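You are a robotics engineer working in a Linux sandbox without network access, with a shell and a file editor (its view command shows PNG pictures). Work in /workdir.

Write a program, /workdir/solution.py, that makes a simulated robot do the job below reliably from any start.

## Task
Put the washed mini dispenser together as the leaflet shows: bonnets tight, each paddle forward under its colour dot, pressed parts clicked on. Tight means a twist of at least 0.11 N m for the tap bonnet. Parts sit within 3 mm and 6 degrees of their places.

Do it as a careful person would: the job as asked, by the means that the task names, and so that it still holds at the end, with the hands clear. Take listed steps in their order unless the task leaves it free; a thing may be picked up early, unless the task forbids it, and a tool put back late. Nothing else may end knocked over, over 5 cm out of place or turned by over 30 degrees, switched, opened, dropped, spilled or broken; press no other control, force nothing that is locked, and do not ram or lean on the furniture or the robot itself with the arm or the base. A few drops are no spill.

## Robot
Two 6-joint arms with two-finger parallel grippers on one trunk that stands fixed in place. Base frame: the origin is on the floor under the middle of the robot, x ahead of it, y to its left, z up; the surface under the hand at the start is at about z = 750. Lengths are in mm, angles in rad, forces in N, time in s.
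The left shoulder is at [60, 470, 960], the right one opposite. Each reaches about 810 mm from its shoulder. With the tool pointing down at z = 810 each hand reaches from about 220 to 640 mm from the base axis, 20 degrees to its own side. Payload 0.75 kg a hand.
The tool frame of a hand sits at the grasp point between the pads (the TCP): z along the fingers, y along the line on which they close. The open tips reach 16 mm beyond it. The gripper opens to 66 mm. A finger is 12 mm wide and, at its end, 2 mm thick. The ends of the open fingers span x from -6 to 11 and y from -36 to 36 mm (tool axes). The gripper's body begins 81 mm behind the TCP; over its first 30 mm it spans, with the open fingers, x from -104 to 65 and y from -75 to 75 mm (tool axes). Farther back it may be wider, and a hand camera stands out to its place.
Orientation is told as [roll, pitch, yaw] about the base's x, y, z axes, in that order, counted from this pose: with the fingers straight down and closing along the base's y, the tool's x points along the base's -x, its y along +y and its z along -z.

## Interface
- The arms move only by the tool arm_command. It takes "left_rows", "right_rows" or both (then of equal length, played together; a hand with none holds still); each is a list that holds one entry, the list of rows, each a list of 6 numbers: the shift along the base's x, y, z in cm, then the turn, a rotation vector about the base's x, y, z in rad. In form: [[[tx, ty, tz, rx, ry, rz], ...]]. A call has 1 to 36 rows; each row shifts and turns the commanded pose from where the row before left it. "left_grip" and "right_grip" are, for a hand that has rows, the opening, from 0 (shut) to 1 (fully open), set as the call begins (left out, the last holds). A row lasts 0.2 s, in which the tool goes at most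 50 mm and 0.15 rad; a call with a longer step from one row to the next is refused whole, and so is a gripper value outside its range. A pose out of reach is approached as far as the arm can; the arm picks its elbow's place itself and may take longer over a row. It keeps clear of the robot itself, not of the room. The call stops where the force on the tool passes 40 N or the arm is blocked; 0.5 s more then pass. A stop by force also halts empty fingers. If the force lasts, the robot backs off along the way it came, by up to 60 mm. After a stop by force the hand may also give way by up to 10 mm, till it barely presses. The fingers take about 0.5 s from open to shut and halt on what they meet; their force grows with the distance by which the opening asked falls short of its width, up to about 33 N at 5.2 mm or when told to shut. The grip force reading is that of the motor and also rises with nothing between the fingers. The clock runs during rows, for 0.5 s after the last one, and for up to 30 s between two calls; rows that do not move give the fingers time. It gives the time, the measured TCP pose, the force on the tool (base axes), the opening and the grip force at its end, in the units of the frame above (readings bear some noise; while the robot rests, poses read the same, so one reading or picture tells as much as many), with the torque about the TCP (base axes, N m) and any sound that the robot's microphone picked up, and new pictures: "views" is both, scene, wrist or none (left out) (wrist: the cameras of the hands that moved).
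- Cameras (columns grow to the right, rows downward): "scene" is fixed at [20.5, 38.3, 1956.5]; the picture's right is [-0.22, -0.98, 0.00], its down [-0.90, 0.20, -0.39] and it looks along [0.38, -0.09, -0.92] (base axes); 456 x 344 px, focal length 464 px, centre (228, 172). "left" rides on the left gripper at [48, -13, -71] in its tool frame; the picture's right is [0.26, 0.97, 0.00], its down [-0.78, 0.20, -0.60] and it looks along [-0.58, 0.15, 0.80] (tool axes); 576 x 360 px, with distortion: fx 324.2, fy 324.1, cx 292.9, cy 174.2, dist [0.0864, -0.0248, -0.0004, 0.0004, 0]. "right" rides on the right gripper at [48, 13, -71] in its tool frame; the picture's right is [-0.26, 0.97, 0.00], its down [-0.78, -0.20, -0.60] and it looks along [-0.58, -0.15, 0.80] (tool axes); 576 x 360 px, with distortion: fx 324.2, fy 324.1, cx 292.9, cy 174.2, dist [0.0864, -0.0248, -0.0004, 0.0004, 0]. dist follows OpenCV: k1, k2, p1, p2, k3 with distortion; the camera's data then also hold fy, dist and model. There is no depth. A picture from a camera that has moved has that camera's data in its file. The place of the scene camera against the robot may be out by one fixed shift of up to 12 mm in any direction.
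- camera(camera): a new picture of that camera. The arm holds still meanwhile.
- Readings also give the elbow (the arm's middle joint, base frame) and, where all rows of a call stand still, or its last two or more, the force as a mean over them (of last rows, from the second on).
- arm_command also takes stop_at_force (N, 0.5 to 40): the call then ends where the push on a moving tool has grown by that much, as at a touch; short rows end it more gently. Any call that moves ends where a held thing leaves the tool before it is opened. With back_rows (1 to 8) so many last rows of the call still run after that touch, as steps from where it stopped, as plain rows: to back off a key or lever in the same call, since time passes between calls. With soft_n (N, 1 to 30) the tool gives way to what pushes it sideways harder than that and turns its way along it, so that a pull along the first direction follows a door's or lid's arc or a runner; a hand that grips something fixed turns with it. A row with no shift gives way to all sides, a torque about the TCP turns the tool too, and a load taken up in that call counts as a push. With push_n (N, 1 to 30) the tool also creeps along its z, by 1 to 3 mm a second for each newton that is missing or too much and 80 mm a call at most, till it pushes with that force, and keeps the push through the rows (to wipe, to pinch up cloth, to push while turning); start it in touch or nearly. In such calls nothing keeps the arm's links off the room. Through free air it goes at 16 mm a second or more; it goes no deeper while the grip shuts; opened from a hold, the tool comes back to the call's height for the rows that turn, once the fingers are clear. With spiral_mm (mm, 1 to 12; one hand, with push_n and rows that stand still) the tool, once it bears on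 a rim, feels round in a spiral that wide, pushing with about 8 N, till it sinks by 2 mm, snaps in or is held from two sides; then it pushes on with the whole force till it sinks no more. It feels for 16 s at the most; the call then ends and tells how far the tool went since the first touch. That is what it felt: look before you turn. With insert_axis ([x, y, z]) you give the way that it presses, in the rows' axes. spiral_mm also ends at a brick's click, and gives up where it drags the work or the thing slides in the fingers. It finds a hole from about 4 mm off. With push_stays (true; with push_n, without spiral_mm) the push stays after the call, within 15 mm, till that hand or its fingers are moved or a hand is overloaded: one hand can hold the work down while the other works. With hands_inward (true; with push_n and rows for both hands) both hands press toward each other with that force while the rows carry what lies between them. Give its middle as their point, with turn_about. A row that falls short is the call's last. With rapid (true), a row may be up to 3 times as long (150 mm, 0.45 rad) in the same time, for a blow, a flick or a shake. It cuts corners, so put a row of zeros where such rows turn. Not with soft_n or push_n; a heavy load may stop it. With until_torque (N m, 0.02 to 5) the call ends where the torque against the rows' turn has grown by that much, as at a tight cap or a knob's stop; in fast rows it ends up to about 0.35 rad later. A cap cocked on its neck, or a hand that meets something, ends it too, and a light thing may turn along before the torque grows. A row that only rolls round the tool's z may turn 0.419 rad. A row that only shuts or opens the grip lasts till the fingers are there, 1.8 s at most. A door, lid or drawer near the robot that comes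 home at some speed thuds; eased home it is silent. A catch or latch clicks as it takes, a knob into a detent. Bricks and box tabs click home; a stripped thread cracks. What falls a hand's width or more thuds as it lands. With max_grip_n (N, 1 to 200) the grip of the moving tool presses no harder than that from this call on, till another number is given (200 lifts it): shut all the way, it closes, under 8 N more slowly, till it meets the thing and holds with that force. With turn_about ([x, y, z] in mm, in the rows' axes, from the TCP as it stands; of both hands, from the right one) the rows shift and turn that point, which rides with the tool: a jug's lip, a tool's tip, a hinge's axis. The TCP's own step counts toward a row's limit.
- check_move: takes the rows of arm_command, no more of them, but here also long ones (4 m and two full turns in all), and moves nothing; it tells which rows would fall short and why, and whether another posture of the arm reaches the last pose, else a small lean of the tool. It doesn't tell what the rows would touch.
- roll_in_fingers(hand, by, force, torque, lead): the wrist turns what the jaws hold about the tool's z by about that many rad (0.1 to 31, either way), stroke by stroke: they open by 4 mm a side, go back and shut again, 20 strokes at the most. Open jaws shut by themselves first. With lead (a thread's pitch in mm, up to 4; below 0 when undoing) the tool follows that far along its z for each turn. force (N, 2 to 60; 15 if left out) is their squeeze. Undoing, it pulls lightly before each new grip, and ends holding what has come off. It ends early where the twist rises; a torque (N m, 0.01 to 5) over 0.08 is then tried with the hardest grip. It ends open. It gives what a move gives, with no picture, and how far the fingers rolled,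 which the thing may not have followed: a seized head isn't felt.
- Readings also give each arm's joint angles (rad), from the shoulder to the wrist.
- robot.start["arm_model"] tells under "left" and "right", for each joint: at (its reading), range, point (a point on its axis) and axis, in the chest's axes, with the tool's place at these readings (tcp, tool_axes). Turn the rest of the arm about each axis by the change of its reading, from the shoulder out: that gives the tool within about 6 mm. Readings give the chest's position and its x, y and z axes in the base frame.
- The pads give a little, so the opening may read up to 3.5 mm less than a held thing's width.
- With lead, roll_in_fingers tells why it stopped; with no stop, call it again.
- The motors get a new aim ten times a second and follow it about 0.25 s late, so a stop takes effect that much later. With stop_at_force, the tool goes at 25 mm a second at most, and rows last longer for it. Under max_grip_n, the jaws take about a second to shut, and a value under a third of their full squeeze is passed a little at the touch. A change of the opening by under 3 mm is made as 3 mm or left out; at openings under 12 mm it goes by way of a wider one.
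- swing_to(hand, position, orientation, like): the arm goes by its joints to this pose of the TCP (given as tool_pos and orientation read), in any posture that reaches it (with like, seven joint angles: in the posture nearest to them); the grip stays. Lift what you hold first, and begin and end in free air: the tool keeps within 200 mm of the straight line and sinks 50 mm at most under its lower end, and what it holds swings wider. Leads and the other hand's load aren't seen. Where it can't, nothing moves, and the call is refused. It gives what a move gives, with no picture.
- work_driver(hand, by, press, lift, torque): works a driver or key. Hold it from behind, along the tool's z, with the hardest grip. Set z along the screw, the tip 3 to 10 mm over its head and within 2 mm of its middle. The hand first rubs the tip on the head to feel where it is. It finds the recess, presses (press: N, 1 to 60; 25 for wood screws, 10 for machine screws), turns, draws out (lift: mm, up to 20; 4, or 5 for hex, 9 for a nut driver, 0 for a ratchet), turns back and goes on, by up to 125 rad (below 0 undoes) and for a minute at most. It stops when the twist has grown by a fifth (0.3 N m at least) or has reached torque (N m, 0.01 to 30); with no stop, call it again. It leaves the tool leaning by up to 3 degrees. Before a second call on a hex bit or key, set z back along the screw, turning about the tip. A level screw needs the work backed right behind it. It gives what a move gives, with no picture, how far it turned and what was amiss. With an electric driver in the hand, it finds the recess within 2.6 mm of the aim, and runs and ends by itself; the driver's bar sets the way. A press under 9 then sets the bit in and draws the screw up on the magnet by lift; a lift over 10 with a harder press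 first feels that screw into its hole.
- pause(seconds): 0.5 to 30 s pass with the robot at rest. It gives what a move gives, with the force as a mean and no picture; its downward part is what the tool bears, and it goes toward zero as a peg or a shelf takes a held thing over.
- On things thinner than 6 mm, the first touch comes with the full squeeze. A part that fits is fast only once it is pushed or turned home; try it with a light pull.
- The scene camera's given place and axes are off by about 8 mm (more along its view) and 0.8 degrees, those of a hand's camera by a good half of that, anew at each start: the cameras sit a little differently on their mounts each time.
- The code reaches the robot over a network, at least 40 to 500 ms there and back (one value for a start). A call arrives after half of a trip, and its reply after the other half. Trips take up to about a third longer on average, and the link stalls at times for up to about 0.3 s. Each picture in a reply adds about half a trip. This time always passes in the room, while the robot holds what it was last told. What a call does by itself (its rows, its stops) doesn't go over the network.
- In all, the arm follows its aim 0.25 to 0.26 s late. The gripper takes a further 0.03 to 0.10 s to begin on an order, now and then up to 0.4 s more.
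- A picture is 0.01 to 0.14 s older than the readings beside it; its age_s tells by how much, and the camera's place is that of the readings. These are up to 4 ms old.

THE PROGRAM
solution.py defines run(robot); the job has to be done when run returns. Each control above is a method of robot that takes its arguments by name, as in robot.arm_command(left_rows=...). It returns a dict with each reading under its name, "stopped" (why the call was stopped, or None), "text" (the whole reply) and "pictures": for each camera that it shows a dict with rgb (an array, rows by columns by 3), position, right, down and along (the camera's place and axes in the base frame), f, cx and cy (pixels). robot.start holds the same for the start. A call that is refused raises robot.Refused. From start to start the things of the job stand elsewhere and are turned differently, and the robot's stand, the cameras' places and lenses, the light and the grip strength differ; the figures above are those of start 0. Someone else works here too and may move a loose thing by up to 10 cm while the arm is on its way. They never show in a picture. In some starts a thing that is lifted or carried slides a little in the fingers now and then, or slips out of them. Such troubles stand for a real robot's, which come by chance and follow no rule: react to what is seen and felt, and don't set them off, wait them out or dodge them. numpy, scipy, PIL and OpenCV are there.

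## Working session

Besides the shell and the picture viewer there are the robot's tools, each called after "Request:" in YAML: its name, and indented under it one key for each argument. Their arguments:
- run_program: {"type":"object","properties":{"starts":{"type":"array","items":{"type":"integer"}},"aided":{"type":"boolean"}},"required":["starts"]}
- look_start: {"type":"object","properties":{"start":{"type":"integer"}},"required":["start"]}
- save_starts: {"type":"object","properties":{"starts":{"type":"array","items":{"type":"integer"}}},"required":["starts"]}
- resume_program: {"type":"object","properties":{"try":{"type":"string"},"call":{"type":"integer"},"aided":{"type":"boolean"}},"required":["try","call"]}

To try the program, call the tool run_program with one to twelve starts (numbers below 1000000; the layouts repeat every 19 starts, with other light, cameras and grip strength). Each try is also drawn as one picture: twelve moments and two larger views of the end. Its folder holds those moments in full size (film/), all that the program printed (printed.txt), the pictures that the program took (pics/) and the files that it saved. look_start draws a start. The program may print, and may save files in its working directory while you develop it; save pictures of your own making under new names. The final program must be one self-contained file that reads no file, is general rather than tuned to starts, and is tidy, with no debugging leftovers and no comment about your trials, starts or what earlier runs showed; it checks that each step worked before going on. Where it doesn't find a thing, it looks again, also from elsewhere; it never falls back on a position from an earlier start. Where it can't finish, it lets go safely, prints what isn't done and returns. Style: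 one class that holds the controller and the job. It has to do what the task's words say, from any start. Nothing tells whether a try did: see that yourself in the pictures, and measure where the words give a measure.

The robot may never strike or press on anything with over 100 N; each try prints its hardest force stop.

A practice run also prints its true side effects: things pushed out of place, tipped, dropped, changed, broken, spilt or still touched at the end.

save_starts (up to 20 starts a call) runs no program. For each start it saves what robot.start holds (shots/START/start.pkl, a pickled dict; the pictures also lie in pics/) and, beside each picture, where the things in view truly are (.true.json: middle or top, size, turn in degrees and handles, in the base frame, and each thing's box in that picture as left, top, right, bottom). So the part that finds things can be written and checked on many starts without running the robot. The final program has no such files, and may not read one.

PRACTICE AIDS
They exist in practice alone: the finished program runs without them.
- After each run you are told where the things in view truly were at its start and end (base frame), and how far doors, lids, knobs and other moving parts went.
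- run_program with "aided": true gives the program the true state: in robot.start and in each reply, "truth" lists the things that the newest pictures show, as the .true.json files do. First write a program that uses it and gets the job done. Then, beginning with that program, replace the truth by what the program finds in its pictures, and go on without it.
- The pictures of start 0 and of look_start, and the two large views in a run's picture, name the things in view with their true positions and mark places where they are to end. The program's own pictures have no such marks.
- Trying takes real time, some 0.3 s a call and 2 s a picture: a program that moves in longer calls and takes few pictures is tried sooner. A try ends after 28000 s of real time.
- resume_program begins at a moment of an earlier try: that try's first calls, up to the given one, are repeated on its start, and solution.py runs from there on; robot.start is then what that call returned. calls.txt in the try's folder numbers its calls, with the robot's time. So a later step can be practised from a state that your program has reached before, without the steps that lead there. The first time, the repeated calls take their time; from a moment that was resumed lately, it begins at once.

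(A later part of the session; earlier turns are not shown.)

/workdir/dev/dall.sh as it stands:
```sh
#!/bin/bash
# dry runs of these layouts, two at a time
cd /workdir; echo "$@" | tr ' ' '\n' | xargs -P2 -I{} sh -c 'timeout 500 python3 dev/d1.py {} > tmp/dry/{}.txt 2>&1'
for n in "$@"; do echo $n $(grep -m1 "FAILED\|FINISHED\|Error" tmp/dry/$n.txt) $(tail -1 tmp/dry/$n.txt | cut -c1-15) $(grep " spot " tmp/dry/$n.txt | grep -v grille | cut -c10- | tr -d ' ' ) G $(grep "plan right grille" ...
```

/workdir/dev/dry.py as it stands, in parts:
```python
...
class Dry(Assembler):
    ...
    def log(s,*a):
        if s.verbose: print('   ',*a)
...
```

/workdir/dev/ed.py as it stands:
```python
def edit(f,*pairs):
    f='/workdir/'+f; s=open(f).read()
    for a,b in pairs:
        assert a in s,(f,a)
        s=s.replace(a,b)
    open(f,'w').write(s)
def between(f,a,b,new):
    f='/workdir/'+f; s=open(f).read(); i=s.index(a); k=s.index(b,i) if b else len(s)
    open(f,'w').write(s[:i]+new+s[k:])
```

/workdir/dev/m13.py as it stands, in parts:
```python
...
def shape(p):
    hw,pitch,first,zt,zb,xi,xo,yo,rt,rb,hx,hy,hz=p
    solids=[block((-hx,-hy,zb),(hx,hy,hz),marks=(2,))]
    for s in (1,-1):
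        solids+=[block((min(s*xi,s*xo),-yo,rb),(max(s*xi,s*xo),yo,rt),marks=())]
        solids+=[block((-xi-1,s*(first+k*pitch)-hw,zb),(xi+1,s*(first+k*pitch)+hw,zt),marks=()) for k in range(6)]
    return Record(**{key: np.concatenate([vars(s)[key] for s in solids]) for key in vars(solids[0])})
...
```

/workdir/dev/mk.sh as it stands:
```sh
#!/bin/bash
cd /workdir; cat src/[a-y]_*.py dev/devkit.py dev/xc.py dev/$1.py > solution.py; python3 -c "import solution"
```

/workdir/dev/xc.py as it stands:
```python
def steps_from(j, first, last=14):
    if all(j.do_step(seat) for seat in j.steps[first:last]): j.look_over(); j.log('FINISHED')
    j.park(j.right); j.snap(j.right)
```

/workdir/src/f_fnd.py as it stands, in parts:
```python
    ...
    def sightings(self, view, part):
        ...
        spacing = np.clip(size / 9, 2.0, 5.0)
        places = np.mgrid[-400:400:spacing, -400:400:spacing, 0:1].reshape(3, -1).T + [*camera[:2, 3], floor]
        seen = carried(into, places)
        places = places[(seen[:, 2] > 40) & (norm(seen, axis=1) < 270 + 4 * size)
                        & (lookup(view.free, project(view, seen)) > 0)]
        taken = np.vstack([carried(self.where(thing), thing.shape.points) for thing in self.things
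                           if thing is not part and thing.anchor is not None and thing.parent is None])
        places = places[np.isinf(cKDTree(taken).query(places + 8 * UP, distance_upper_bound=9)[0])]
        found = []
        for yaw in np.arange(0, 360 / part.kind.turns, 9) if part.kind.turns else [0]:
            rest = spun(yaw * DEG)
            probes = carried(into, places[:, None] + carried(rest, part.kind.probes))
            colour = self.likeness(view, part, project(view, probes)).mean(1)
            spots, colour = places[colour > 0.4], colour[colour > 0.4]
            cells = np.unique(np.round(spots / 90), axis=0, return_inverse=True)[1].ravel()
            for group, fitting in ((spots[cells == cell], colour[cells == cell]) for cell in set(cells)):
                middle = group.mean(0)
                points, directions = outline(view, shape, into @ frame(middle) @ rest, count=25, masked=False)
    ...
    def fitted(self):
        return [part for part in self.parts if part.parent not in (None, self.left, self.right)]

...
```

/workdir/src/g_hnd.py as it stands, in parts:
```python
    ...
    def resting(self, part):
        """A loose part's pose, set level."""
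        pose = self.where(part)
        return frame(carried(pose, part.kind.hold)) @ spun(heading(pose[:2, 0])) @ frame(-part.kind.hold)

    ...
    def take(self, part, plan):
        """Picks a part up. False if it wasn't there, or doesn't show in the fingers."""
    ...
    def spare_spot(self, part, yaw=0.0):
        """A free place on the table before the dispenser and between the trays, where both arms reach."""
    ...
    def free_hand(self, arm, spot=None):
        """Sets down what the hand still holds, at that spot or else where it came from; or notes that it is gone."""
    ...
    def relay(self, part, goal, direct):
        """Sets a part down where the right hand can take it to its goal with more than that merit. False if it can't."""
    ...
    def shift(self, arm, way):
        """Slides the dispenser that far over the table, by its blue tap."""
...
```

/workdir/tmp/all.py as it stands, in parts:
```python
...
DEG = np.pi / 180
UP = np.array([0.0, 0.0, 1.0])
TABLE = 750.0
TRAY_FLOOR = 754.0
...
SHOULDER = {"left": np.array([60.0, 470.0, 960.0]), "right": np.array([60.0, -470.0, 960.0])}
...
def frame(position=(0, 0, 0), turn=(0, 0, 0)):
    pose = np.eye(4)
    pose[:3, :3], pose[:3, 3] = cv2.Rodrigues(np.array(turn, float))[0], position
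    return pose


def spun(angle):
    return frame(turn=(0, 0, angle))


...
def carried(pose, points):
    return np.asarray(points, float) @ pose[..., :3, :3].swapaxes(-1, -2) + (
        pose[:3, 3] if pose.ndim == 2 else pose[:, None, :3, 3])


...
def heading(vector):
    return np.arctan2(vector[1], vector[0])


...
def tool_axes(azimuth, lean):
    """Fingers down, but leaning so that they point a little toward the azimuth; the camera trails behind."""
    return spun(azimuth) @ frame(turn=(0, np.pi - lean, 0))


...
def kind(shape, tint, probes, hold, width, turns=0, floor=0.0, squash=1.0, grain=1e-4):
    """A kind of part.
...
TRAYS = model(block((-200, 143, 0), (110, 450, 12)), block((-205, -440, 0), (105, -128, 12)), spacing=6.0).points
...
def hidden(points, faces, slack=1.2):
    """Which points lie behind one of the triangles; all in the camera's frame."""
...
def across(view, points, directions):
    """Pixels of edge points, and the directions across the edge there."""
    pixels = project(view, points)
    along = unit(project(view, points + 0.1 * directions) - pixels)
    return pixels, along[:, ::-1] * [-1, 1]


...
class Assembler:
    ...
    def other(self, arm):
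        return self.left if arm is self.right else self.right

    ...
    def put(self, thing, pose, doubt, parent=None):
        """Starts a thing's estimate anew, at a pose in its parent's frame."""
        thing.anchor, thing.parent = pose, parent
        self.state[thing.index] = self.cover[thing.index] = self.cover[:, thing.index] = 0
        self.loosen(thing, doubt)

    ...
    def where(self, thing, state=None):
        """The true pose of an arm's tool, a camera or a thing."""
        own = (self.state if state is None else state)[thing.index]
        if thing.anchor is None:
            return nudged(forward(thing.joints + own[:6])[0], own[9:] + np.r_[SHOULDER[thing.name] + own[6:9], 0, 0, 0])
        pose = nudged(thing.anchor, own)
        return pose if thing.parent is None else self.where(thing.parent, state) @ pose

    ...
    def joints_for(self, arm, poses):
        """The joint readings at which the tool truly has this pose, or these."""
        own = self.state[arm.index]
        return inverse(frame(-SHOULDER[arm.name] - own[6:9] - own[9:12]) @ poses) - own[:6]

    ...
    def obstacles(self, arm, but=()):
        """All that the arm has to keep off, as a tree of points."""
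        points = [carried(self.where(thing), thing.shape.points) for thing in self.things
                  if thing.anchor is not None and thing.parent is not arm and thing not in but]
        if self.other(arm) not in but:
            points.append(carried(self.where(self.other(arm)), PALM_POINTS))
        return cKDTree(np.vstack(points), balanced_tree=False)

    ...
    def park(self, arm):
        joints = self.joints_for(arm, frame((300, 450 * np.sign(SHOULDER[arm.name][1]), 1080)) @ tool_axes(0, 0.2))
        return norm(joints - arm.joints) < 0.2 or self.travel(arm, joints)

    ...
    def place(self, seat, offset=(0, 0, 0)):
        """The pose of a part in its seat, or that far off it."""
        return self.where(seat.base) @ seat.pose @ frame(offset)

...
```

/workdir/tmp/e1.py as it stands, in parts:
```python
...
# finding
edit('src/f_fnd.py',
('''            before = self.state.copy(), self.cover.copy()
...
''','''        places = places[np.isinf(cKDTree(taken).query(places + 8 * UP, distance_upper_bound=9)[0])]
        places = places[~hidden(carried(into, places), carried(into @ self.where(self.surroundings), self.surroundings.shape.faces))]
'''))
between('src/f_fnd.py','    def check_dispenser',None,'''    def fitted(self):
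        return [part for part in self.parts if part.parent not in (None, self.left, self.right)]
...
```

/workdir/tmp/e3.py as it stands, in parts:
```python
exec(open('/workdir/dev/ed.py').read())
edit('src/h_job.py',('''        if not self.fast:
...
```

```bash
cd /workdir; python3 - <<'E'
exec(open('/workdir/dev/ed.py').read())
edit('src/f_fnd.py',('''        found = []
''','''        places = places[~hidden(carried(into, places), carried(into @ self.where(self.surroundings), self.surroundings.shape.faces))]
        found = []
'''))
E
python3 dev/g6.py bonnet 032_start100 | grep True; timeout 570 dev/dall.sh 0 3 6 8 12 5 11 1 | cut -c1-250; grep -h "strokes" tmp/dry/{0,3,6,8}.txt | cut -c1-400
```

```text
032_start100 9 True 0.3s 0.95 96 [ 356.83 -437.99  753.99] 0 [([293.0, -429.0, 767.0], -90.0), ([355.0, -429.0, 767.0], -90.0)]
032_start100 10 True 0.3s 0.91 91 [ 356.07 -438.07  754.59] 0 [([293.0, -429.0, 767.0], -90.0), ([355.0, -429.0, 767.0], -90.0)]
0 FINISHED [] total 531 5358 baffle(-195,70,0)25 baffle(-195,70,0)25 collar(-195,70,0)21 collar(-195,70,0)21 spike(-195,70,0)56 spike(-195,70,0)56 filter(-195,70,0)60 filter(-195,70,0)60 G lean 28 here 1.7 there 1.8 q
3 FAILED 12 total 470 5003 baffle(-180,-10,0)10 baffle(-180,-10,0)10 collar(-175,-10,0)9 collar(-175,-10,0)9 spike(-170,-10,0)30 spike(-170,-10,0)30 filter(-165,-10,0)29 filter(-165,-10,0)29 redpaddle(-165,-10,0)30 redpaddle(-165,-10,0)30 redpaddle(-
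6 FINISHED [] total 586 5947 baffle(-220,100,0)5 baffle(-220,100,0)5 collar(-220,100,0)6 collar(-220,100,0)6 spike(-195,90,0)26 spike(-195,90,0)26 filter(-195,90,0)30 filter(-195,90,0)30 pan(-195,20,0)11 pan(-195,20,0)20 pan(-200,20,0)9 pan(-215,20,0
8 FAILED 12 total 494 5385 baffle(-220,100,0)5 baffle(-220,100,0)5 collar(-220,100,0)6 collar(-220,100,0)6 spike(-220,-30,0)9 spike(-220,-30,0)9 filter(-215,-30,0)7 filter(-215,-30,0)7 redpaddle(-195,-30,0)40 redpaddle(-195,-30,0)40 redpaddle(-195,-3
12 FINISHED [] total 567 5868 baffle(-220,90,0)7 baffle(-220,90,0)7 collar(-220,100,0)6 collar(-220,100,0)6 spike(-195,90,0)32 spike(-195,90,0)32 filter(-195,80,0)26 filter(-195,80,0)26 redpaddle(-195,-10,0)41 redpaddle(-195,-10,0)41 redpaddle(-195,-
5 FAILED 5 total 195 1549 baffle(-185,90,0)9 baffle(-185,90,0)9 spike(-165,100,0)30 spike(-165,100,0)30 filter(-165,100,0)33 filter(-165,100,0)33 G None
11 FAILED 5 total 196 1562 baffle(-180,70,0)10 baffle(-180,70,0)10 spike(-155,70,0)16 spike(-155,70,0)16 filter(-155,70,0)20 filter(-155,70,0)20 G None
1 FINISHED [] total 501 5033 baffle(-195,80,0)16 baffle(-195,80,0)16 spike(-195,100,0)30 spike(-195,100,0)30 filter(-195,100,0)33 filter(-195,100,0)33 G lean 28 here 1.5 there -0.0
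    strokes [('r', 11, 8.1), ('r', 15, 7.6), ('r', 14, 7.3), ('r', 13, 7.7), ('r', 13, 7.5), ('r', 13, 7.4), ('r', 13, 7.2), ('r', 12, 8.2), ('r', 12, 7.9), ('r', 8, 4.9), ('l', 0, -1.0), ('l', 0, -1.7), ('l', 0, -2.3), ('l', 5, 0.4), ('l', 6, 2.0), ('l', 7, 2.8), ('l', 7, 3.4), ('l', 8, 3.8), ('l', 8, 4.2), ('l', 6, 1.7)]
    strokes [('r', 11, 11.1), ('r', 17, 11.0), ('r', 17, 10.4), ('r', 17, 9.9), ('r', 17, 9.5), ('r', 17, 9.3), ('r', 17, 9.0), ('r', 17, 8.7), ('r', 13, 8.0), ('r', 8, 4.6), ('l', 0, -1.0), ('l', 0, -1.7), ('l', 0, -2.3), ('l', 0, -2.8), ('l', 0, -3.2), ('l', 0, -3.4), ('l', 0, -3.7), ('l', 0, -4.0), ('l', 0, -4.3), ('l', 0, -4.9)]
    strokes [('r', 0, 0.0), ('r', 0, -0.7), ('r', 0, -1.3), ('r', 5, 1.9), ('r', 6, 3.2), ('r', 7, 3.8), ('r', 7, 4.3), ('r', 7, 4.6), ('r', 8, 4.8), ('r', 6, 2.7), ('l', 11, 9.8), ('l', 17, 9.0), ('l', 17, 7.5), ('l', 16, 7.0), ('l', 15, 7.3), ('l', 15, 6.9), ('l', 15, 6.5), ('l', 14, 7.4), ('l', 14, 7.1), ('l', 9, 4.9)]
    strokes [('r', 11, 10.7), ('r', 17, 9.6), ('r', 17, 7.5), ('r', 15, 7.6), ('r', 14, 7.9), ('r', 14, 7.5), ('r', 13, 8.3), ('r', 13, 8.0), ('r', 13, 7.7), ('r', 8, 4.9), ('l', 0, -1.0), ('l', 0, -1.7), ('l', 5, 0.6), ('l', 8, 3.7), ('l', 8, 4.3), ('l', 9, 4.8), ('l', 9, 5.1), ('l', 9, 5.3), ('l', 9, 5.6), ('l', 6, 1.7)]
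    strokes [('r', 0, 0.0), ('r', 0, -0.7), ('r', 0, -1.3), ('r', 0, -1.8), ('r', 5, 1.3), ('r', 6, 2.8), ('r', 7, 3.8), ('r', 7, 4.4), ('r', 8, 5.1), ('r', 8, 4.9), ('l', 0, -1.0), ('l', 0, -1.7), ('l', 0, -2.3), ('l', 0, -2.8), ('l', 4, -0.8), ('l', 6, 1.7), ('l', 7, 2.8), ('l', 7, 3.4), ('l', 8, 4.1), ('l', 8, 3.9)]
    strokes [('r', 0, 0.0), ('r', 12, 7.3), ('r', 13, 7.3), ('r', 13, 7.4), ('r', 13, 7.5), ('r', 13, 7.5), ('r', 13, 7.5), ('r', 13, 7.5), ('r', 13, 7.4), ('r', 8, 4.8), ('l', 0, -1.0), ('l', 0, -1.7), ('l', 0, -2.3), ('l', 0, -2.8), ('l', 0, -3.2), ('l', 0, -3.4), ('l', 0, -3.7), ('l', 0, -4.0), ('l', 0, -4.3), ('l', 0, -4.9)]
    strokes [('r', 0, 0.0), ('r', 0, -0.7), ('r', 0, -1.3), ('r', 0, -1.8), ('r', 0, -2.2), ('r', 4, 0.5), ('r', 5, 1.8), ('r', 6, 2.8), ('r', 7, 3.6), ('r', 7, 3.8), ('l', 0, -1.0), ('l', 12, 6.2), ('l', 12, 6.5), ('l', 12, 6.7), ('l', 12, 6.8), ('l', 12, 6.8), ('l', 12, 6.8), ('l', 12, 6.8), ('l', 12, 6.7), ('l', 8, 3.9)]
    strokes [('r', 0, 0.0), ('r', 11, 7.2), ('r', 12, 7.2), ('r', 12, 7.4), ('r', 12, 7.5), ('r', 12, 7.5), ('r', 12, 7.5), ('r', 12, 7.5), ('r', 12, 7.5), ('r', 8, 4.9), ('l', 0, -1.0), ('l', 0, -1.7), ('l', 0, -2.3), ('l', 0, -2.8), ('l', 0, -3.2), ('l', 5, 0.3), ('l', 6, 1.4), ('l', 6, 2.1), ('l', 7, 2.8), ('l', 7, 2.8)]
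```

```bash
cd /workdir; sed -n '/STEP 5/,$p' tmp/dry/5.txt | grep -v "route\|spin merit" | cut -c1-200 | head -14; for n in 3 8 12 6 0; do echo == $n; sed -n '/STEP 12/,$p' tmp/dry/$n.txt | grep -v "route\|spin merit" | cut -c1-200 | head -14; done; cat dev/d8.py | head -40
```

```text
    STEP 5 grille
    plan right grille None
    spot grille (-170, 60, 0) 11
    spot grille (-170, 60, 0) 13
    spot grille (-175, 60, 0) 9
    spot grille (-190, 70, 0) 7
    plan right grille lean 28 here 1.5 there -1.1 q [ 0.95  0.4   2.06 -0.84  0.49  1.57]
    plan right grille lean 28 here 0.6 there -1.1 q [ 0.95  0.4   2.06 -0.84  0.49  1.57]
    plan right grille lean 28 here -1.4 there -1.1 q [ 0.95  0.4   2.06 -0.84  0.49  1.57]
    plan right grille None
    plan left grille None
    plan right grille None
    plan right grille None
    spot grille (-170, 60, 0) 11
== 3
    STEP 12 red paddle
    plan right red paddle None
    spot red paddle (-165, -10, 0) 30
    spot red paddle (-165, -10, 0) 30
    spot red paddle (-165, -10, 0) 30
    spot red paddle (-165, -10, 0) 30
    plan right red paddle lean 31 here 2.1 there 0.9 q [ 1.17  0.73  0.86 -0.46  1.26  1.05]
    plan right red paddle lean 31 here 1.0 there 0.9 q [ 1.17  0.73  0.86 -0.46  1.26  1.05]
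    plan right red paddle lean 21 here 1.2 there -1.4 q [ 1.12  0.87  0.55 -0.29  1.5   0.91]
    plan right red paddle lean 21 here 0.4 there -1.4 q [ 1.12  0.87  0.55 -0.29  1.5   0.91]
    plan left red paddle None
    plan right red paddle None
    plan right red paddle None
    spot red paddle (-165, -10, 0) 30
== 8
    STEP 12 red paddle
    plan right red paddle None
    spot red paddle (-195, -30, 0) 40
    spot red paddle (-195, -30, 0) 40
    spot red paddle (-195, -30, 0) 40
    spot red paddle (-195, -30, 0) 40
    plan right red paddle lean 34 here 1.8 there 0.0 q [ 1.07  0.81  0.74 -0.45  1.2   0.89]
    plan right red paddle lean 34 here 0.2 there 0.0 q [ 1.07  0.81  0.74 -0.45  1.2   0.89]
    plan right red paddle lean 31 here -1.4 there -0.8 q [ 1.06  0.86  0.63 -0.39  1.28  0.84]
    plan right red paddle None
    plan left red paddle None
    plan right red paddle None
    plan right red paddle None
    spot red paddle (-195, -30, 0) 40
== 12
    STEP 12 red paddle
    plan right red paddle None
    spot red paddle (-195, -10, 0) 41
    spot red paddle (-195, -10, 0) 41
    spot red paddle (-195, -10, 0) 41
    spot red paddle (-195, -10, 0) 41
    plan right red paddle lean 34 here 1.9 there 1.7 q [ 1.04  0.7   0.94 -0.43  1.08  0.85]
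    plan right red paddle lean 31 here 0.8 there 1.1 q [ 1.03  0.73  0.86 -0.38  1.15  0.8 ]
    plan right red paddle lean 25 here 0.5 there -0.4 q [ 1.    0.83  0.65 -0.28  1.33  0.71]
    plan right red paddle lean 25 here -0.2 there -0.4 q [ 1.    0.83  0.65 -0.28  1.33  0.71]
    plan left red paddle None
    plan right red paddle lean 15 here 0.0 there 2.5 q [ 1.08  0.88  1.13 -0.29  1.13  1.64]
    at grasp [-0. -0. -0. -0.  0. -0.]
    width 16.8 9
== 6
    STEP 12 red paddle
    plan right red paddle None
    spot red paddle (-195, 20, 0) 40
    spot red paddle (-195, 20, 0) 40
    spot red paddle (-195, 20, 0) 40
    spot red paddle (-195, 20, 0) 40
    plan right red paddle lean 34 here 1.9 there 1.5 q [ 0.95  0.72  0.9  -0.41  1.08  0.8 ]
    plan right red paddle lean 28 here 1.5 there 0.1 q [ 0.92  0.8   0.71 -0.31  1.25  0.7 ]
    plan right red paddle lean 25 here 0.9 there -1.0 q [ 0.91  0.87  0.57 -0.27  1.36  0.66]
    plan right red paddle lean 25 here 0.5 there -1.0 q [ 0.91  0.87  0.57 -0.27  1.36  0.66]
    plan left red paddle None
    plan right red paddle lean 15 here 0.8 there 1.8 q [ 1.01  0.95  1.   -0.28  1.17  1.55]
    at grasp [-0. -0.  0. -0.  0. -0.]
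    width 16.8 9
== 0
    STEP 12 red paddle
    plan right red paddle lean 0 here 2.7 there -0.4 q [ 0.88  0.81  0.61 -0.    1.72  0.62]
    at grasp [-0.  0.  0. -0.  0.  0.]
    width 16.8 9
    misfit red paddle [ 0.19  0.23  0.    0.    0.   -0.01] True  
    STEP 13 blue paddle
    plan right blue paddle lean 0 here 2.8 there 3.5 q [ 0.75  0.46  1.23 -0.    1.45  0.75]
    at grasp [-0.  0. -0.  0.  0.  0.]
    width 16.8 9
    misfit blue paddle [ 0.25  0.23  0.    0.    0.   -0.01] True  
    misfit baffle [0. 0. 0. 0. 0. 0.] True  
    misfit collar [0.18 0.14 0.   0.   0.   0.04] True  
    misfit spike [ 0.43 -0.01  0.    0.    0.    0.  ] True  
    misfit filter [0.15 0.09 0.   0.   0.   0.12] True  
exec(open('/workdir/dev/dry.py').read())
for n in range(19):
    T=[]
    for f in glob.glob(f'/workdir/shots/{n}/pics/*.true.json'):
        t=json.load(open(f)); t=t if isinstance(t,list) else t['things']; T+=t
    d=[t for t in T if t['name']=='mini dispenser'][0]; D=frame(np.r_[d['centre'][:2],TABLE])@spun((d['yaw']+90)*DEG)
    tr={tuple(t['centre']):t for t in T if t['name']=='parts tray'}
    print(n,d['centre'][:2],d['yaw']+90,'beyond',round(norm((carried(D,TANK)-SHOULDER['right'])[:2])-640),[(np.subtract(c,[*d['centre'][:2],0])[:2].tolist(),t['size'],t['yaw']) for c,t in sorted(tr.items(),key=lambda k:k[0][1])])
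```

```bash
cd /workdir; python3 - <<'E'
exec(open('/workdir/dev/ed.py').read())
between('src/g_hnd.py','    def relay(','    def shift(','''    def relay(self, part, goal, direct):
        """Sets a part down where the right hand can take it to its goal with more than that merit. False if it can't.

        That is before the dispenser, or on the tray where the pan has been.
        """
        pan, yaws = self.parts[4], np.array([-10, 0, 15, 30] if part.kind.turns else [0]) * DEG
        spots, tree = [self.spare_spot(part, yaw) for yaw in yaws], self.obstacles(self.right, but=[part])
        if pan in self.fitted():
            places = [frame(np.r_[pan.origin[:2, 3] + [-10, y], TRAY_FLOOR + part.kind.floor]) for y in (0, 45)]
            spots += [place @ spun(yaw) for place, yaw in product(places, yaws)
                      if tree.query(carried(place @ spun(yaw), part.shape.points))[0].min() > 12]
        best = Record(merit=-np.inf)
        for merit, spot in sorted(((self.plan(self.right, part, spot, goal).merit, spot) for spot in spots), key=lambda pair: -pair[0]):
            if merit > max(direct + 3, best.merit):
                plan = max((self.plan(arm, part, self.resting(part), spot) for arm in (self.left, self.right)), key=lambda plan: plan.merit)
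                if min(merit, plan.merit) > best.merit:
                    best = Record(merit=min(merit, plan.merit), plan=plan, spot=spot)
        if best.merit == -np.inf or not self.park(self.other(best.plan.arm)):
            return False
        self.log('relay', best.merit, best.spot[:3, 3] - self.where(self.surroundings)[:3, 3], heading(best.spot[:2, 0]) / DEG)
        self.free_hand(best.plan.arm, best.spot if self.take(part, best.plan) else None)
        self.park(self.left)
        return True

''')
E
cat > dev/dall.sh <<'E'
#!/bin/bash
# dry runs of these layouts, two at a time
cd /workdir; echo "$@" | tr ' ' '\n' | xargs -P2 -I{} sh -c 'timeout 500 python3 dev/d1.py {} > tmp/dry/{}.txt 2>&1'
for n in "$@"; do echo $n $(grep -m1 "FAILED\|FINISHED\|Error" tmp/dry/$n.txt) $(tail -1 tmp/dry/$n.txt | cut -c1-20); awk '/STEP/{s=$2} /plan right/{p=$0} /relay/{printf "   step %s %s\n", s, $0} /at grasp/{ if (s==5||s>11) printf "   step %s %s\n", s, p}' tmp/dry/$n.txt | sed 's/  */ /g' | cut -c1-130; done
E
timeout 570 dev/dall.sh 3 8 5 11 6 12
```

```text
3 FINISHED [] total 535 5405 69.92
 step 0 relay 1.9986508059369983 [-180. -10. 0.] 0.0
 step 1 relay 1.3697302183579538 [-175. -10. 0.] 0.0
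 step 2 relay 3.6892110939515805 [-170. -10. 0.] 0.0
 step 3 relay 3.7040012742435864 [-165. -10. 0.] 0.0
 step 5 relay 0.5711100850008612 [ 37. -237. 12.] -10.0
 step 5 plan right grille lean 0 here 3.7 there 3.5 q [ 0.49 0.7 1.45 -0. 1. 0.67]
 step 5 plan right grille lean 28 here -0.3 there 2.4 q [ 1.17 0.81 1.25 -0.56 0.98 1.53]
 step 12 relay -2.2467198860203776 [ 37. -237. 4.] -10.0
 step 12 plan right red paddle lean 0 here 2.3 there 3.7 q [ 0.48 0.74 1.38 -0. 1.02 0.39]
 step 12 plan right red paddle lean 21 here 0.2 there -1.4 q [ 1.12 0.87 0.55 -0.29 1.5 0.91]
 step 13 plan right blue paddle lean 0 here 1.9 there 1.9 q [ 0.93 0.65 0.9 -0. 1.59 0.74]
8 FINISHED [] total 561 5823 64.99
 step 0 relay 2.437867223641595 [-220. 100. 0.] 0.0
 step 1 relay 1.8516721741786617 [-220. 100. 0.] 0.0
 step 2 relay 3.6211005745447093 [-220. -30. 0.] 0.0
 step 3 relay 3.2682934545711686 [-215. -30. 0.] 0.0
 step 5 relay 2.9176979462500467 [-195. -30. 0.] -10.0
 step 5 plan right grille lean 15 here 2.0 there 2.7 q [ 1.11 0.81 1.3 -0.3 0.98 1.44]
 step 5 plan right grille lean 28 here 1.8 there 2.6 q [ 1.05 0.89 1.11 -0.52 0.96 1.31]
 step 12 relay -1.5765162962911685 [-195. -30. 0.] 0.0
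 step 12 plan right red paddle lean 0 here 4.0 there -0.4 q [ 0.98 0.88 1.13 -0. 1.14 0.72]
 step 12 plan right red paddle lean 34 here 0.2 there 0.0 q [ 1.07 0.81 0.74 -0.45 1.2 0.89]
 step 13 plan right blue paddle lean 8 here 1.6 there 0.6 q [ 0.87 0.75 0.73 -0.08 1.54 0.6 ]
5 FINISHED [] total 501 4897 59.16
 step 0 relay 6.61691957535782 [-185. 90. 0.] 0.0
 step 2 relay 5.313399306253613 [-165. 100. 0.] 0.0
 step 3 relay 4.790652727347405 [-165. 100. 0.] 0.0
 step 5 relay -3.974290845684667 [-175. 60. 0.] 14.999999999999998
 step 5 plan right grille lean 0 here 3.4 there 0.6 q [ 1. 0.61 1.67 0. 0.86 -2.41]
 step 5 plan right grille lean 28 here -1.4 there -1.1 q [ 0.95 0.4 2.06 -0.84 0.49 1.57]
 step 12 plan right red paddle lean 0 here 1.7 there 3.5 q [ 0.84 0.42 1.3 -0. 1.43 0.74]
 step 13 plan right blue paddle lean 0 here 2.0 there 3.4 q [ 0.67 0.22 1.6 -0. 1.32 0.82]
11 FINISHED [] total 503 4978 61.49
 step 0 relay 5.294712766523754 [-180. 70. 0.] 0.0
 step 2 relay 4.517915710815384 [-155. 70. 0.] 0.0
 step 3 relay 4.341212253287145 [-155. 70. 0.] 0.0
 step 5 relay -1.4422924334020544 [-165. 60. 0.] -10.0
 step 5 plan right grille lean 8 here 1.3 there -2.3 q [ 1.02 0.77 1.35 0.15 1.07 -2.02]
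 step 5 plan right grille lean 28 here 1.7 there 1.7 q [ 1.11 0.55 1.78 -0.7 0.71 1.62]
 step 12 plan right red paddle lean 0 here 2.0 there 2.2 q [ 0.96 0.63 0.94 -0. 1.57 0.69]
 step 13 plan right blue paddle lean 0 here 1.9 there 3.4 q [ 0.83 0.33 1.43 -0. 1.38 0.83]
6 FINISHED [] total 585 5913 63.90
 step 0 relay 2.999513282448765 [-220. 100. 0.] 0.0
 step 1 relay 2.516796107643131 [-220. 100. 0.] 0.0
 step 2 relay 4.2123910568064815 [-195. 90. 0.] 0.0
 step 3 relay 3.3054274185145984 [-195. 90. 0.] 0.0
 step 4 relay 1.4719958029226428 [-195. 20. 0.] -10.0
 step 5 relay 3.793387075606998 [-205. 65.01 12. ] 14.999999999999998
 step 5 plan right grille lean 8 here 3.8 there 1.8 q [ 1.02 0.98 0.9 -0.1 1.16 0.8 ]
 step 5 plan right grille lean 28 here 2.6 there 2.6 q [ 0.92 0.83 1.21 -0.52 0.85 1.22]
 step 12 relay 1.6415608533230581 [-205. 65.01 4. ] 0.0
 step 12 plan right red paddle lean 8 here 3.1 there 0.3 q [ 1.01 1.04 0.8 -0.1 1.2 0.78]
 step 12 plan right red paddle lean 31 here 2.4 there 0.8 q [ 0.94 0.75 0.81 -0.36 1.16 0.75]
 step 13 plan right blue paddle lean 8 here 3.0 there 0.8 q [ 0.74 0.74 0.75 -0.06 1.52 0.47]
12 FINISHED [] total 567 5868 58.77
 step 0 relay 3.098711660323767 [-220. 90. 0.] 0.0
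 step 1 relay 2.4844900451230743 [-220. 100. 0.] 0.0
 step 2 relay 3.895387402228813 [-195. 90. 0.] 0.0
 step 3 relay 3.4574404372213894 [-195. 80. 0.] 0.0
 step 5 relay 3.00966661882069 [-195. -10. 0.] 0.0
 step 5 plan right grille lean 0 here 3.7 there 2.0 q [ 0.97 0.92 1.05 0. 1.17 -2.17]
 step 5 plan right grille lean 28 here 1.9 there 2.6 q [ 1.01 0.82 1.24 -0.53 0.86 1.27]
 step 12 relay 1.7613441797986082 [-195. -10. 0.] -10.0
 step 12 plan right red paddle lean 15 here 0.0 there 2.5 q [ 1.08 0.88 1.13 -0.29 1.13 1.64]
 step 12 plan right red paddle lean 34 here 1.9 there 1.7 q [ 1.04 0.7 0.94 -0.43 1.08 0.85]
 step 13 plan right blue paddle lean 8 here 1.6 there 1.5 q [ 0.83 0.69 0.84 -0.07 1.49 0.51]
```

```bash
cd /workdir; python3 dev/d8.py | cut -c1-200; cat > dev/d9.py <<'E'
exec(open('/workdir/dev/dry.py').read())
n=int(sys.argv[1]); name=sys.argv[2]; j=Dry(n); j.put(j.dispenser,j.seen and j.D,np.ones(6)); j.put(j.surroundings,frame(j.D[:3,3]),np.ones(6))
k=[s.name for s in j.steps].index(name); used=[]
for s in j.steps[:k]:
    p=[p for p in j.parts if p.name==s.name and p.number not in used][0]; used.append(p.number); j.put(p,s.pose,np.ones(6),s.base)
for p in j.parts:
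    if p.number not in used: j.put(p,j.seen[p.number],np.ones(6))
j.left.joints=j.joints_for(j.left, frame((300, 450, 1080)) @ tool_axes(0, 0.2))
part=[p for p in j.parts if p.name==name][0]; goal=j.place(j.steps[k]); print('direct',j.plan(j.right,part,j.resting(part),goal).log)
for xy in eval(sys.argv[3]):
    out=[]
    for yaw in (-40,-25,-10,5,20):
        spot=j.where(j.surroundings)@frame((*xy,4))@spun(yaw*DEG)
        b=j.plan(j.right,part,spot,goal); a=j.plan(j.right,part,j.resting(part),spot)
        out.append(f'{yaw}: {a.merit:.1f} / '+(b.log.split(' q')[0] if b.log else '-'))
    print(xy,' | '.join(out))
E
python3 dev/d9.py 3 "red paddle" "[(55,-195),(55,-240),(0,-195),(-60,-195),(-130,-170),(-165,-60),(-165,-90),(-175,-10),(-165,30),(-165,70)]"
```

```text
0 [501.0, -90.0] 0.0 beyond -27 [([-46.0, 295.0], [290.0, 300.0, 12.0], -90.0)]
1 [564.0, -151.0] 4.0 beyond -8 [([-51.0, 304.0], [290.0, 300.0, 12.0], -89.0)]
2 [471.0, 5.0] -2.0 beyond 14 [([-54.0, -289.0], [290.0, 300.0, 12.0], -94.0), ([-66.0, 300.0], [290.0, 300.0, 12.0], -90.0)]
3 [466.0, -3.0] -4.0 beyond 3 [([-61.0, -282.0], [290.0, 300.0, 12.0], -90.0)]
4 [554.0, -144.0] 1.0 beyond -14 [([-39.0, -278.0], [290.0, 300.0, 12.0], -88.0)]
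5 [468.0, -156.0] 6.0 beyond -91 []
6 [600.0, -40.0] 0.0 beyond 82 [([-45.0, 295.0], [290.0, 300.0, 12.0], -90.0)]
7 [459.0, -53.0] 3.0 beyond -33 [([-47.0, -284.0], [290.0, 300.0, 12.0], -93.0), ([-20.0, 310.0], [290.0, 300.0, 12.0], -86.0)]
8 [551.0, 10.0] 0.0 beyond 75 [([-46.0, -295.0], [290.0, 300.0, 12.0], -90.0)]
9 [464.0, -97.0] -1.0 beyond -61 [([-60.0, 302.0], [290.0, 300.0, 12.0], -89.0)]
10 [459.0, 1.0] 4.0 beyond 5 [([-54.0, -285.0], [290.0, 300.0, 12.0], -89.0)]
11 [451.0, -90.0] 0.0 beyond -66 [([-36.0, -286.0], [290.0, 300.0, 12.0], -92.0)]
12 [557.0, -5.0] 3.0 beyond 71 [([-52.0, -280.0], [290.0, 300.0, 12.0], -90.0)]
13 [510.0, -156.0] -3.0 beyond -60 [([-55.0, -279.0], [290.0, 300.0, 12.0], -90.0)]
14 [550.0, -90.0] 0.0 beyond 12 [([-45.0, 295.0], [290.0, 300.0, 12.0], -90.0)]
15 [463.0, -161.0] 5.0 beyond -98 []
16 [451.0, -40.0] 0.0 beyond -32 [([-40.0, -286.0], [290.0, 300.0, 12.0], -91.0), ([-41.0, 295.0], [290.0, 300.0, 12.0], -79.0)]
17 [466.0, 1.0] 1.0 beyond 9 [([-56.0, -273.0], [290.0, 300.0, 12.0], -92.0)]
18 [500.0, -40.0] 0.0 beyond 4 [([-49.0, -310.0], [290.0, 300.0, 12.0], -85.0), ([-42.0, 293.0], [290.0, 300.0, 12.0], -87.0)]
direct None
(55, -195) -40: 5.6 / - | -25: 5.8 / lean 25 here 1.6 there -0.3 | -10: 5.9 / lean 21 here 1.4 there -1.4 | 5: 6.1 / lean 21 here 1.0 there -1.4 | 20: 6.2 / lean 21 here 1.1 there -1.4
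(55, -240) -40: 5.6 / lean 31 here 1.6 there 0.9 | -25: 5.8 / lean 21 here 1.5 there -1.4 | -10: 6.0 / lean 21 here 0.6 there -1.4 | 5: 6.2 / lean 21 here 0.4 there -1.4 | 20: 6.1 / lean 21 here 0.4 there -1.4
(0, -195) -40: 5.5 / - | -25: 5.7 / lean 31 here -0.1 there 0.9 | -10: 5.9 / lean 21 here 0.2 there -1.4 | 5: 6.1 / lean 21 here -0.3 there -1.4 | 20: 5.9 / -
(-60, -195) -40: 5.5 / lean 34 here 1.5 there 1.3 | -25: 5.7 / lean 28 here -0.2 there 0.4 | -10: 5.8 / lean 21 here -0.7 there -1.4 | 5: 6.0 / - | 20: 6.2 / -
(-130, -170) -40: 5.4 / lean 34 here 1.5 there 1.3 | -25: 5.6 / lean 31 here 0.4 there 0.9 | -10: 5.7 / lean 25 here -1.3 there -0.3 | 5: 5.9 / - | 20: 6.1 / -
(-165, -60) -40: 2.7 / lean 34 here 1.7 there 1.3 | -25: 2.5 / lean 34 here 1.7 there 1.3 | -10: 2.3 / lean 34 here 1.0 there 1.3 | 5: -inf / lean 28 here -0.7 there 0.4 | 20: -inf / lean 31 here -1.0 there -1.9
(-165, -90) -40: 2.2 / lean 34 here 1.6 there 1.3 | -25: 4.0 / lean 34 here 1.6 there 1.3 | -10: 3.9 / lean 31 here 0.4 there 0.9 | 5: 3.7 / lean 25 here -1.0 there -0.3 | 20: -inf / -
(-175, -10) -40: 3.3 / lean 31 here 2.0 there 0.9 | -25: -inf / lean 34 here 1.8 there 1.3 | -10: -inf / lean 31 here 2.1 there 0.9 | 5: -inf / lean 25 here 1.2 there -0.3 | 20: -inf / lean 21 here 0.9 there -1.4
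(-165, 30) -40: -inf / lean 31 here 1.1 there 0.9 | -25: -inf / lean 34 here 1.9 there 1.3 | -10: -inf / lean 34 here 1.9 there 1.3 | 5: -inf / lean 25 here 2.5 there -0.3 | 20: -inf / lean 28 here 0.2 there 0.4
(-165, 70) -40: 1.2 / - | -25: -inf / lean 34 here 0.2 there 1.3 | -10: -inf / lean 34 here 2.0 there 1.3 | 5: -inf / lean 31 here 2.4 there 0.9 | 20: 2.1 / lean 25 here 2.4 there -0.3
```

```bash
cd /workdir; (python3 dev/d9.py 5 grille "[(45,-270),(45,-235),(-165,20),(-170,60),(-175,90),(-190,70),(-200,100)]" > tmp/o5.txt &  python3 dev/d9.py 11 grille "[(45,-270),(45,-235),(-160,20),(-165,60),(-175,90)]" > tmp/o11.txt; wait); cat tmp/o5.txt tmp/o11.txt | sed 's/lean //g; s/here //g; s/there //g'
```

```text
direct None
(45, -270) -40: 6.8 / 28 1.9 t-1.1 | -25: 7.0 / - | -10: 7.2 / - | 5: 7.4 / - | 20: 7.2 / -
(45, -235) -40: 6.7 / 28 1.9 t-1.1 | -25: 6.9 / 28 -1.7 t-1.1 | -10: 7.1 / - | 5: 7.3 / - | 20: 7.2 / -
(-165, 20) -40: 3.0 / 28 1.9 t-1.1 | -25: 3.2 / 28 1.9 t-1.1 | -10: 5.9 / 28 1.4 t-1.1 | 5: 3.5 / 28 -0.6 t-1.1 | 20: -inf / -
(-170, 60) -40: 6.3 / 28 0.1 t-1.1 | -25: 5.9 / 28 1.9 t-1.1 | -10: -inf / 28 1.9 t-1.1 | 5: -inf / 28 0.4 t-1.1 | 20: 6.7 / 28 -1.7 t-1.1
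(-175, 90) -40: 6.4 / - | -25: 3.5 / 28 0.5 t-1.1 | -10: 6.0 / 28 2.0 t-1.1 | 5: 6.7 / 28 1.2 t-1.1 | 20: 6.9 / 28 -0.9 t-1.1
(-190, 70) -40: 6.4 / - | -25: 6.2 / - | -10: 6.0 / 28 -2.2 t-1.1 | 5: 5.8 / 28 0.7 t-1.1 | 20: 6.9 / -
(-200, 100) -40: 6.4 / - | -25: 6.3 / - | -10: 6.4 / - | 5: 6.6 / - | 20: 6.8 / 28 0.3 t-1.1
direct None
(45, -270) -40: 7.0 / 28 1.9 t1.7 | -25: 7.2 / 28 -1.3 t1.7 | -10: 7.4 / - | 5: 7.6 / - | 20: 7.6 / -
(45, -235) -40: 7.0 / 28 1.9 t1.7 | -25: 7.1 / 28 1.9 t1.7 | -10: 7.3 / - | 5: 7.5 / - | 20: 7.7 / -
(-160, 20) -40: 1.6 / - | -25: -0.6 / 28 -1.5 t1.7 | -10: 6.3 / 28 2.0 t1.7 | 5: 6.1 / 28 1.1 t1.7 | 20: -inf / 28 -1.1 t1.7
(-165, 60) -40: 6.7 / - | -25: 6.5 / - | -10: 1.4 / 28 2.1 t1.7 | 5: -inf / 28 2.1 t1.7 | 20: -inf / -
(-175, 90) -40: 6.8 / - | -25: 4.1 / - | -10: 3.1 / - | 5: 6.9 / 28 0.0 t1.7 | 20: 7.1 / -
```

```bash
cd /workdir; python3 - <<'E'
exec(open('/workdir/dev/ed.py').read())
between('src/g_hnd.py','    def spare_spot(','    def free_hand(','''    def spare_spot(self, part, yaw=0.0, across=(-60, 110)):
        """A free place on the table before the dispenser and between the trays, where both arms reach; or None."""
        table, points = self.where(self.surroundings), carried(spun(yaw), part.shape.points[::5])
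        taken = [carried(self.where(thing), thing.shape.points) for thing in self.things
                 if thing is not part and thing.anchor is not None]
        tree = cKDTree(np.vstack([*taken, carried(table, TRAYS)]), balanced_tree=False)

        def room(spot):
            return min(tree.query(carried(table, points + spot), distance_upper_bound=30)[0].min(), 30)

        def drawback(spot):
            place = carried(table, spot)
            left, right = (norm((place - shoulder)[:2]) for shoulder in SHOULDER.values())
            cramped = 3 * max(-195 - spot[0], 0) + 3 * max(300 - place[0], 0)
            return max(left - 30, right) + cramped - np.interp(room(spot), [0, 7, 30], [0, 714, 760])

        spot = min(product(range(-220, -149, 5), range(across[0], across[1] + 1, 10), [0]), key=drawback)
        self.log('spot', part.name, spot, round(room(spot)))
        return table @ frame(spot, yaw * UP) if room(spot) > (6 if part.kind.turns else 0) else None

    def relay_spots(self, part):
        """Places from which the right hand may take a part anew: before the dispenser and, for a paddle, on the emptied tray."""
        if not part.kind.turns:
            return [self.spare_spot(part)]
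        spots = [self.spare_spot(part, yaw * DEG, (y, y + 40)) for yaw, y in product((-25, -10, 15), (-30, 20, 70))]
        on_tray = self.where(self.surroundings) @ frame((-70, -205, TRAY_FLOOR - TABLE), -40 * DEG * UP)
        room = self.obstacles(self.right, but=[part]).query(carried(on_tray, part.shape.points))[0].min()
        return spots + [on_tray] * bool(part.kind.turns == 1 and room > 15)

''')
between('src/g_hnd.py','    def relay(','        best = Record(merit=-np.inf)\n        for merit, spot','''    def relay(self, part, goal, direct):
        """Sets a part down where the right hand can take it to its goal with more than that merit. False if it can't."""
        spots = [spot for spot in self.relay_spots(part) if spot is not None]
''')
E
timeout 570 dev/dall.sh 3 8 5 11 6 12 15 2 | grep -v "step [0-3] "
```

```text
3 FINISHED [] total 536 5416 57.40
 step 5 relay 2.704878067140773 [-170. 20. 0.] -10.0
 step 5 plan right grille lean 0 here 3.7 there 3.1 q [ 1.14 0.87 1.15 -0. 1.12 1.31]
 step 5 plan right grille lean 28 here 1.8 there 2.4 q [ 1.17 0.81 1.25 -0.56 0.98 1.53]
 step 12 relay 1.3967790370031299 [-165. 20. 0.] -10.0
 step 12 plan right red paddle lean 0 here 2.1 there 1.9 q [ 1.11 0.89 1.1 -0. 1.15 1.28]
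 step 12 plan right red paddle lean 34 here 1.9 there 1.3 q [ 1.18 0.7 0.92 -0.52 1.21 1.1 ]
 step 13 plan right blue paddle lean 0 here 1.9 there 1.9 q [ 0.93 0.65 0.9 -0. 1.59 0.74]
8 FINISHED [] total 561 5815 55.22
 step 5 relay 3.219968810759168 [-195. 20. 0.] 14.999999999999998
 step 5 plan right grille lean 15 here 2.0 there 3.1 q [ 1.12 0.87 1.17 -0.25 0.94 0.99]
 step 5 plan right grille lean 28 here 2.1 there 2.6 q [ 1.05 0.89 1.11 -0.52 0.96 1.31]
 step 12 relay -0.01516513762980276 [ -70. -205. 4.] -40.0
 step 12 plan right red paddle lean 0 here 4.0 there 3.3 q [ 0.57 0.75 1.37 -0. 1.03 1.01]
 step 12 plan right red paddle lean 34 here 1.7 there 0.0 q [ 1.07 0.81 0.74 -0.45 1.2 0.89]
 step 13 plan right blue paddle lean 8 here 1.6 there 0.6 q [ 0.87 0.75 0.73 -0.08 1.54 0.6 ]
5 FINISHED [] total 501 4890 51.09
 step 5 relay -1.7854937627504843 [-175. 10. 0.] -10.0
 step 5 plan right grille lean 0 here 3.4 there 2.6 q [ 0.92 0.5 1.88 0. 0.76 -2.04]
 step 5 plan right grille lean 28 here 0.7 there -1.1 q [ 0.95 0.4 2.06 -0.84 0.49 1.57]
 step 12 plan right red paddle lean 0 here 1.7 there 3.5 q [ 0.84 0.42 1.3 -0. 1.43 0.74]
 step 13 plan right blue paddle lean 0 here 2.0 there 3.4 q [ 0.67 0.22 1.6 -0. 1.32 0.82]
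11 FINISHED [] total 503 4978 54.68
 step 5 relay -1.4422924334020544 [-165. 60. 0.] -10.0
 step 5 plan right grille lean 8 here 1.3 there -2.3 q [ 1.02 0.77 1.35 0.15 1.07 -2.02]
 step 5 plan right grille lean 28 here 1.7 there 1.7 q [ 1.11 0.55 1.78 -0.7 0.71 1.62]
 step 12 plan right red paddle lean 0 here 2.0 there 2.2 q [ 0.96 0.63 0.94 -0. 1.57 0.69]
 step 13 plan right blue paddle lean 0 here 1.9 there 3.4 q [ 0.83 0.33 1.43 -0. 1.38 0.83]
6 FINISHED [] total 586 5924 56.83
 step 4 relay 1.8588624282797737 [-200. 40. 0.] -25.000000000000004
 step 5 relay 3.392479257380118 [-210. 70. 0.] 14.999999999999998
 step 5 plan right grille lean 8 here 3.8 there 1.7 q [ 1.03 1. 0.89 -0.11 1.15 0.81]
 step 5 plan right grille lean 28 here 2.2 there 2.6 q [ 0.92 0.83 1.21 -0.52 0.85 1.22]
 step 12 relay 1.6390699665343815 [-195. 20. 0.] -25.000000000000004
 step 12 plan right red paddle lean 8 here 3.0 there -0.7 q [ 0.96 0.99 0.9 -0.15 1.27 1.71]
 step 12 plan right red paddle lean 34 here 2.0 there 1.5 q [ 0.95 0.72 0.9 -0.41 1.08 0.8 ]
 step 13 plan right blue paddle lean 8 here 3.0 there 0.8 q [ 0.74 0.74 0.75 -0.06 1.52 0.47]
12 FINISHED [] total 566 5845 51.93
 step 5 relay 3.3051721298487857 [-210. 70. 0.] 14.999999999999998
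 step 5 plan right grille lean 8 here 3.6 there 0.7 q [ 1.13 1.06 0.78 -0.11 1.22 0.9 ]
 step 5 plan right grille lean 28 here 2.2 there 2.6 q [ 1.01 0.82 1.24 -0.53 0.86 1.27]
 step 12 relay 1.884074471469324 [-195. 20. 0.] -25.000000000000004
 step 12 plan right red paddle lean 8 here 1.9 there 0.4 q [ 1.06 1.03 0.83 -0.14 1.31 1.8 ]
 step 12 plan right red paddle lean 34 here 2.0 there 1.7 q [ 1.04 0.7 0.94 -0.43 1.08 0.85]
 step 13 plan right blue paddle lean 8 here 1.6 there 1.5 q [ 0.83 0.69 0.84 -0.07 1.49 0.51]
15 FINISHED [] total 502 4903 51.79
 step 5 relay -1.8325585229876062 [-175. 10. 0.] -10.0
 step 5 plan right grille lean 0 here 3.5 there 2.5 q [ 0.93 0.49 1.91 0. 0.75 -2.04]
 step 5 plan right grille lean 28 here 0.7 there -1.0 q [ 0.96 0.39 2.08 -0.86 0.5 1.6 ]
 step 12 plan right red paddle lean 0 here 1.9 there 3.5 q [ 0.84 0.4 1.33 -0. 1.42 0.75]
 step 13 plan right blue paddle lean 0 here 2.0 there 3.6 q [ 0.67 0.2 1.63 -0. 1.32 0.58]
2 FINISHED [] total 536 5453 53.72
 step 5 relay 2.868856328138337 [-175. 20. 0.] 14.999999999999998
 step 5 plan right grille lean 0 here 3.6 there 1.7 q [ 1.11 0.94 1.02 0. 1.19 -2.29]
 step 5 plan right grille lean 28 here 1.9 there 2.4 q [ 1.16 0.82 1.23 -0.56 0.97 1.49]
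 step 12 relay 0.8992579663781344 [ -70. -205. 4.] -40.0
 step 12 plan right red paddle lean 0 here 2.4 there 3.2 q [ 0.66 0.56 1.73 -0. 0.85 1.1 ]
 step 12 plan right red paddle lean 34 here 1.5 there 1.2 q [ 1.18 0.72 0.9 -0.51 1.2 1.06]
 step 13 plan right blue paddle lean 0 here 2.0 there 1.3 q [ 0.93 0.7 0.83 -0. 1.62 0.7 ]
```

```bash
cd /workdir; dev/mk.sh x10 && cp -r src src_r033
```

```text
(no output)
```

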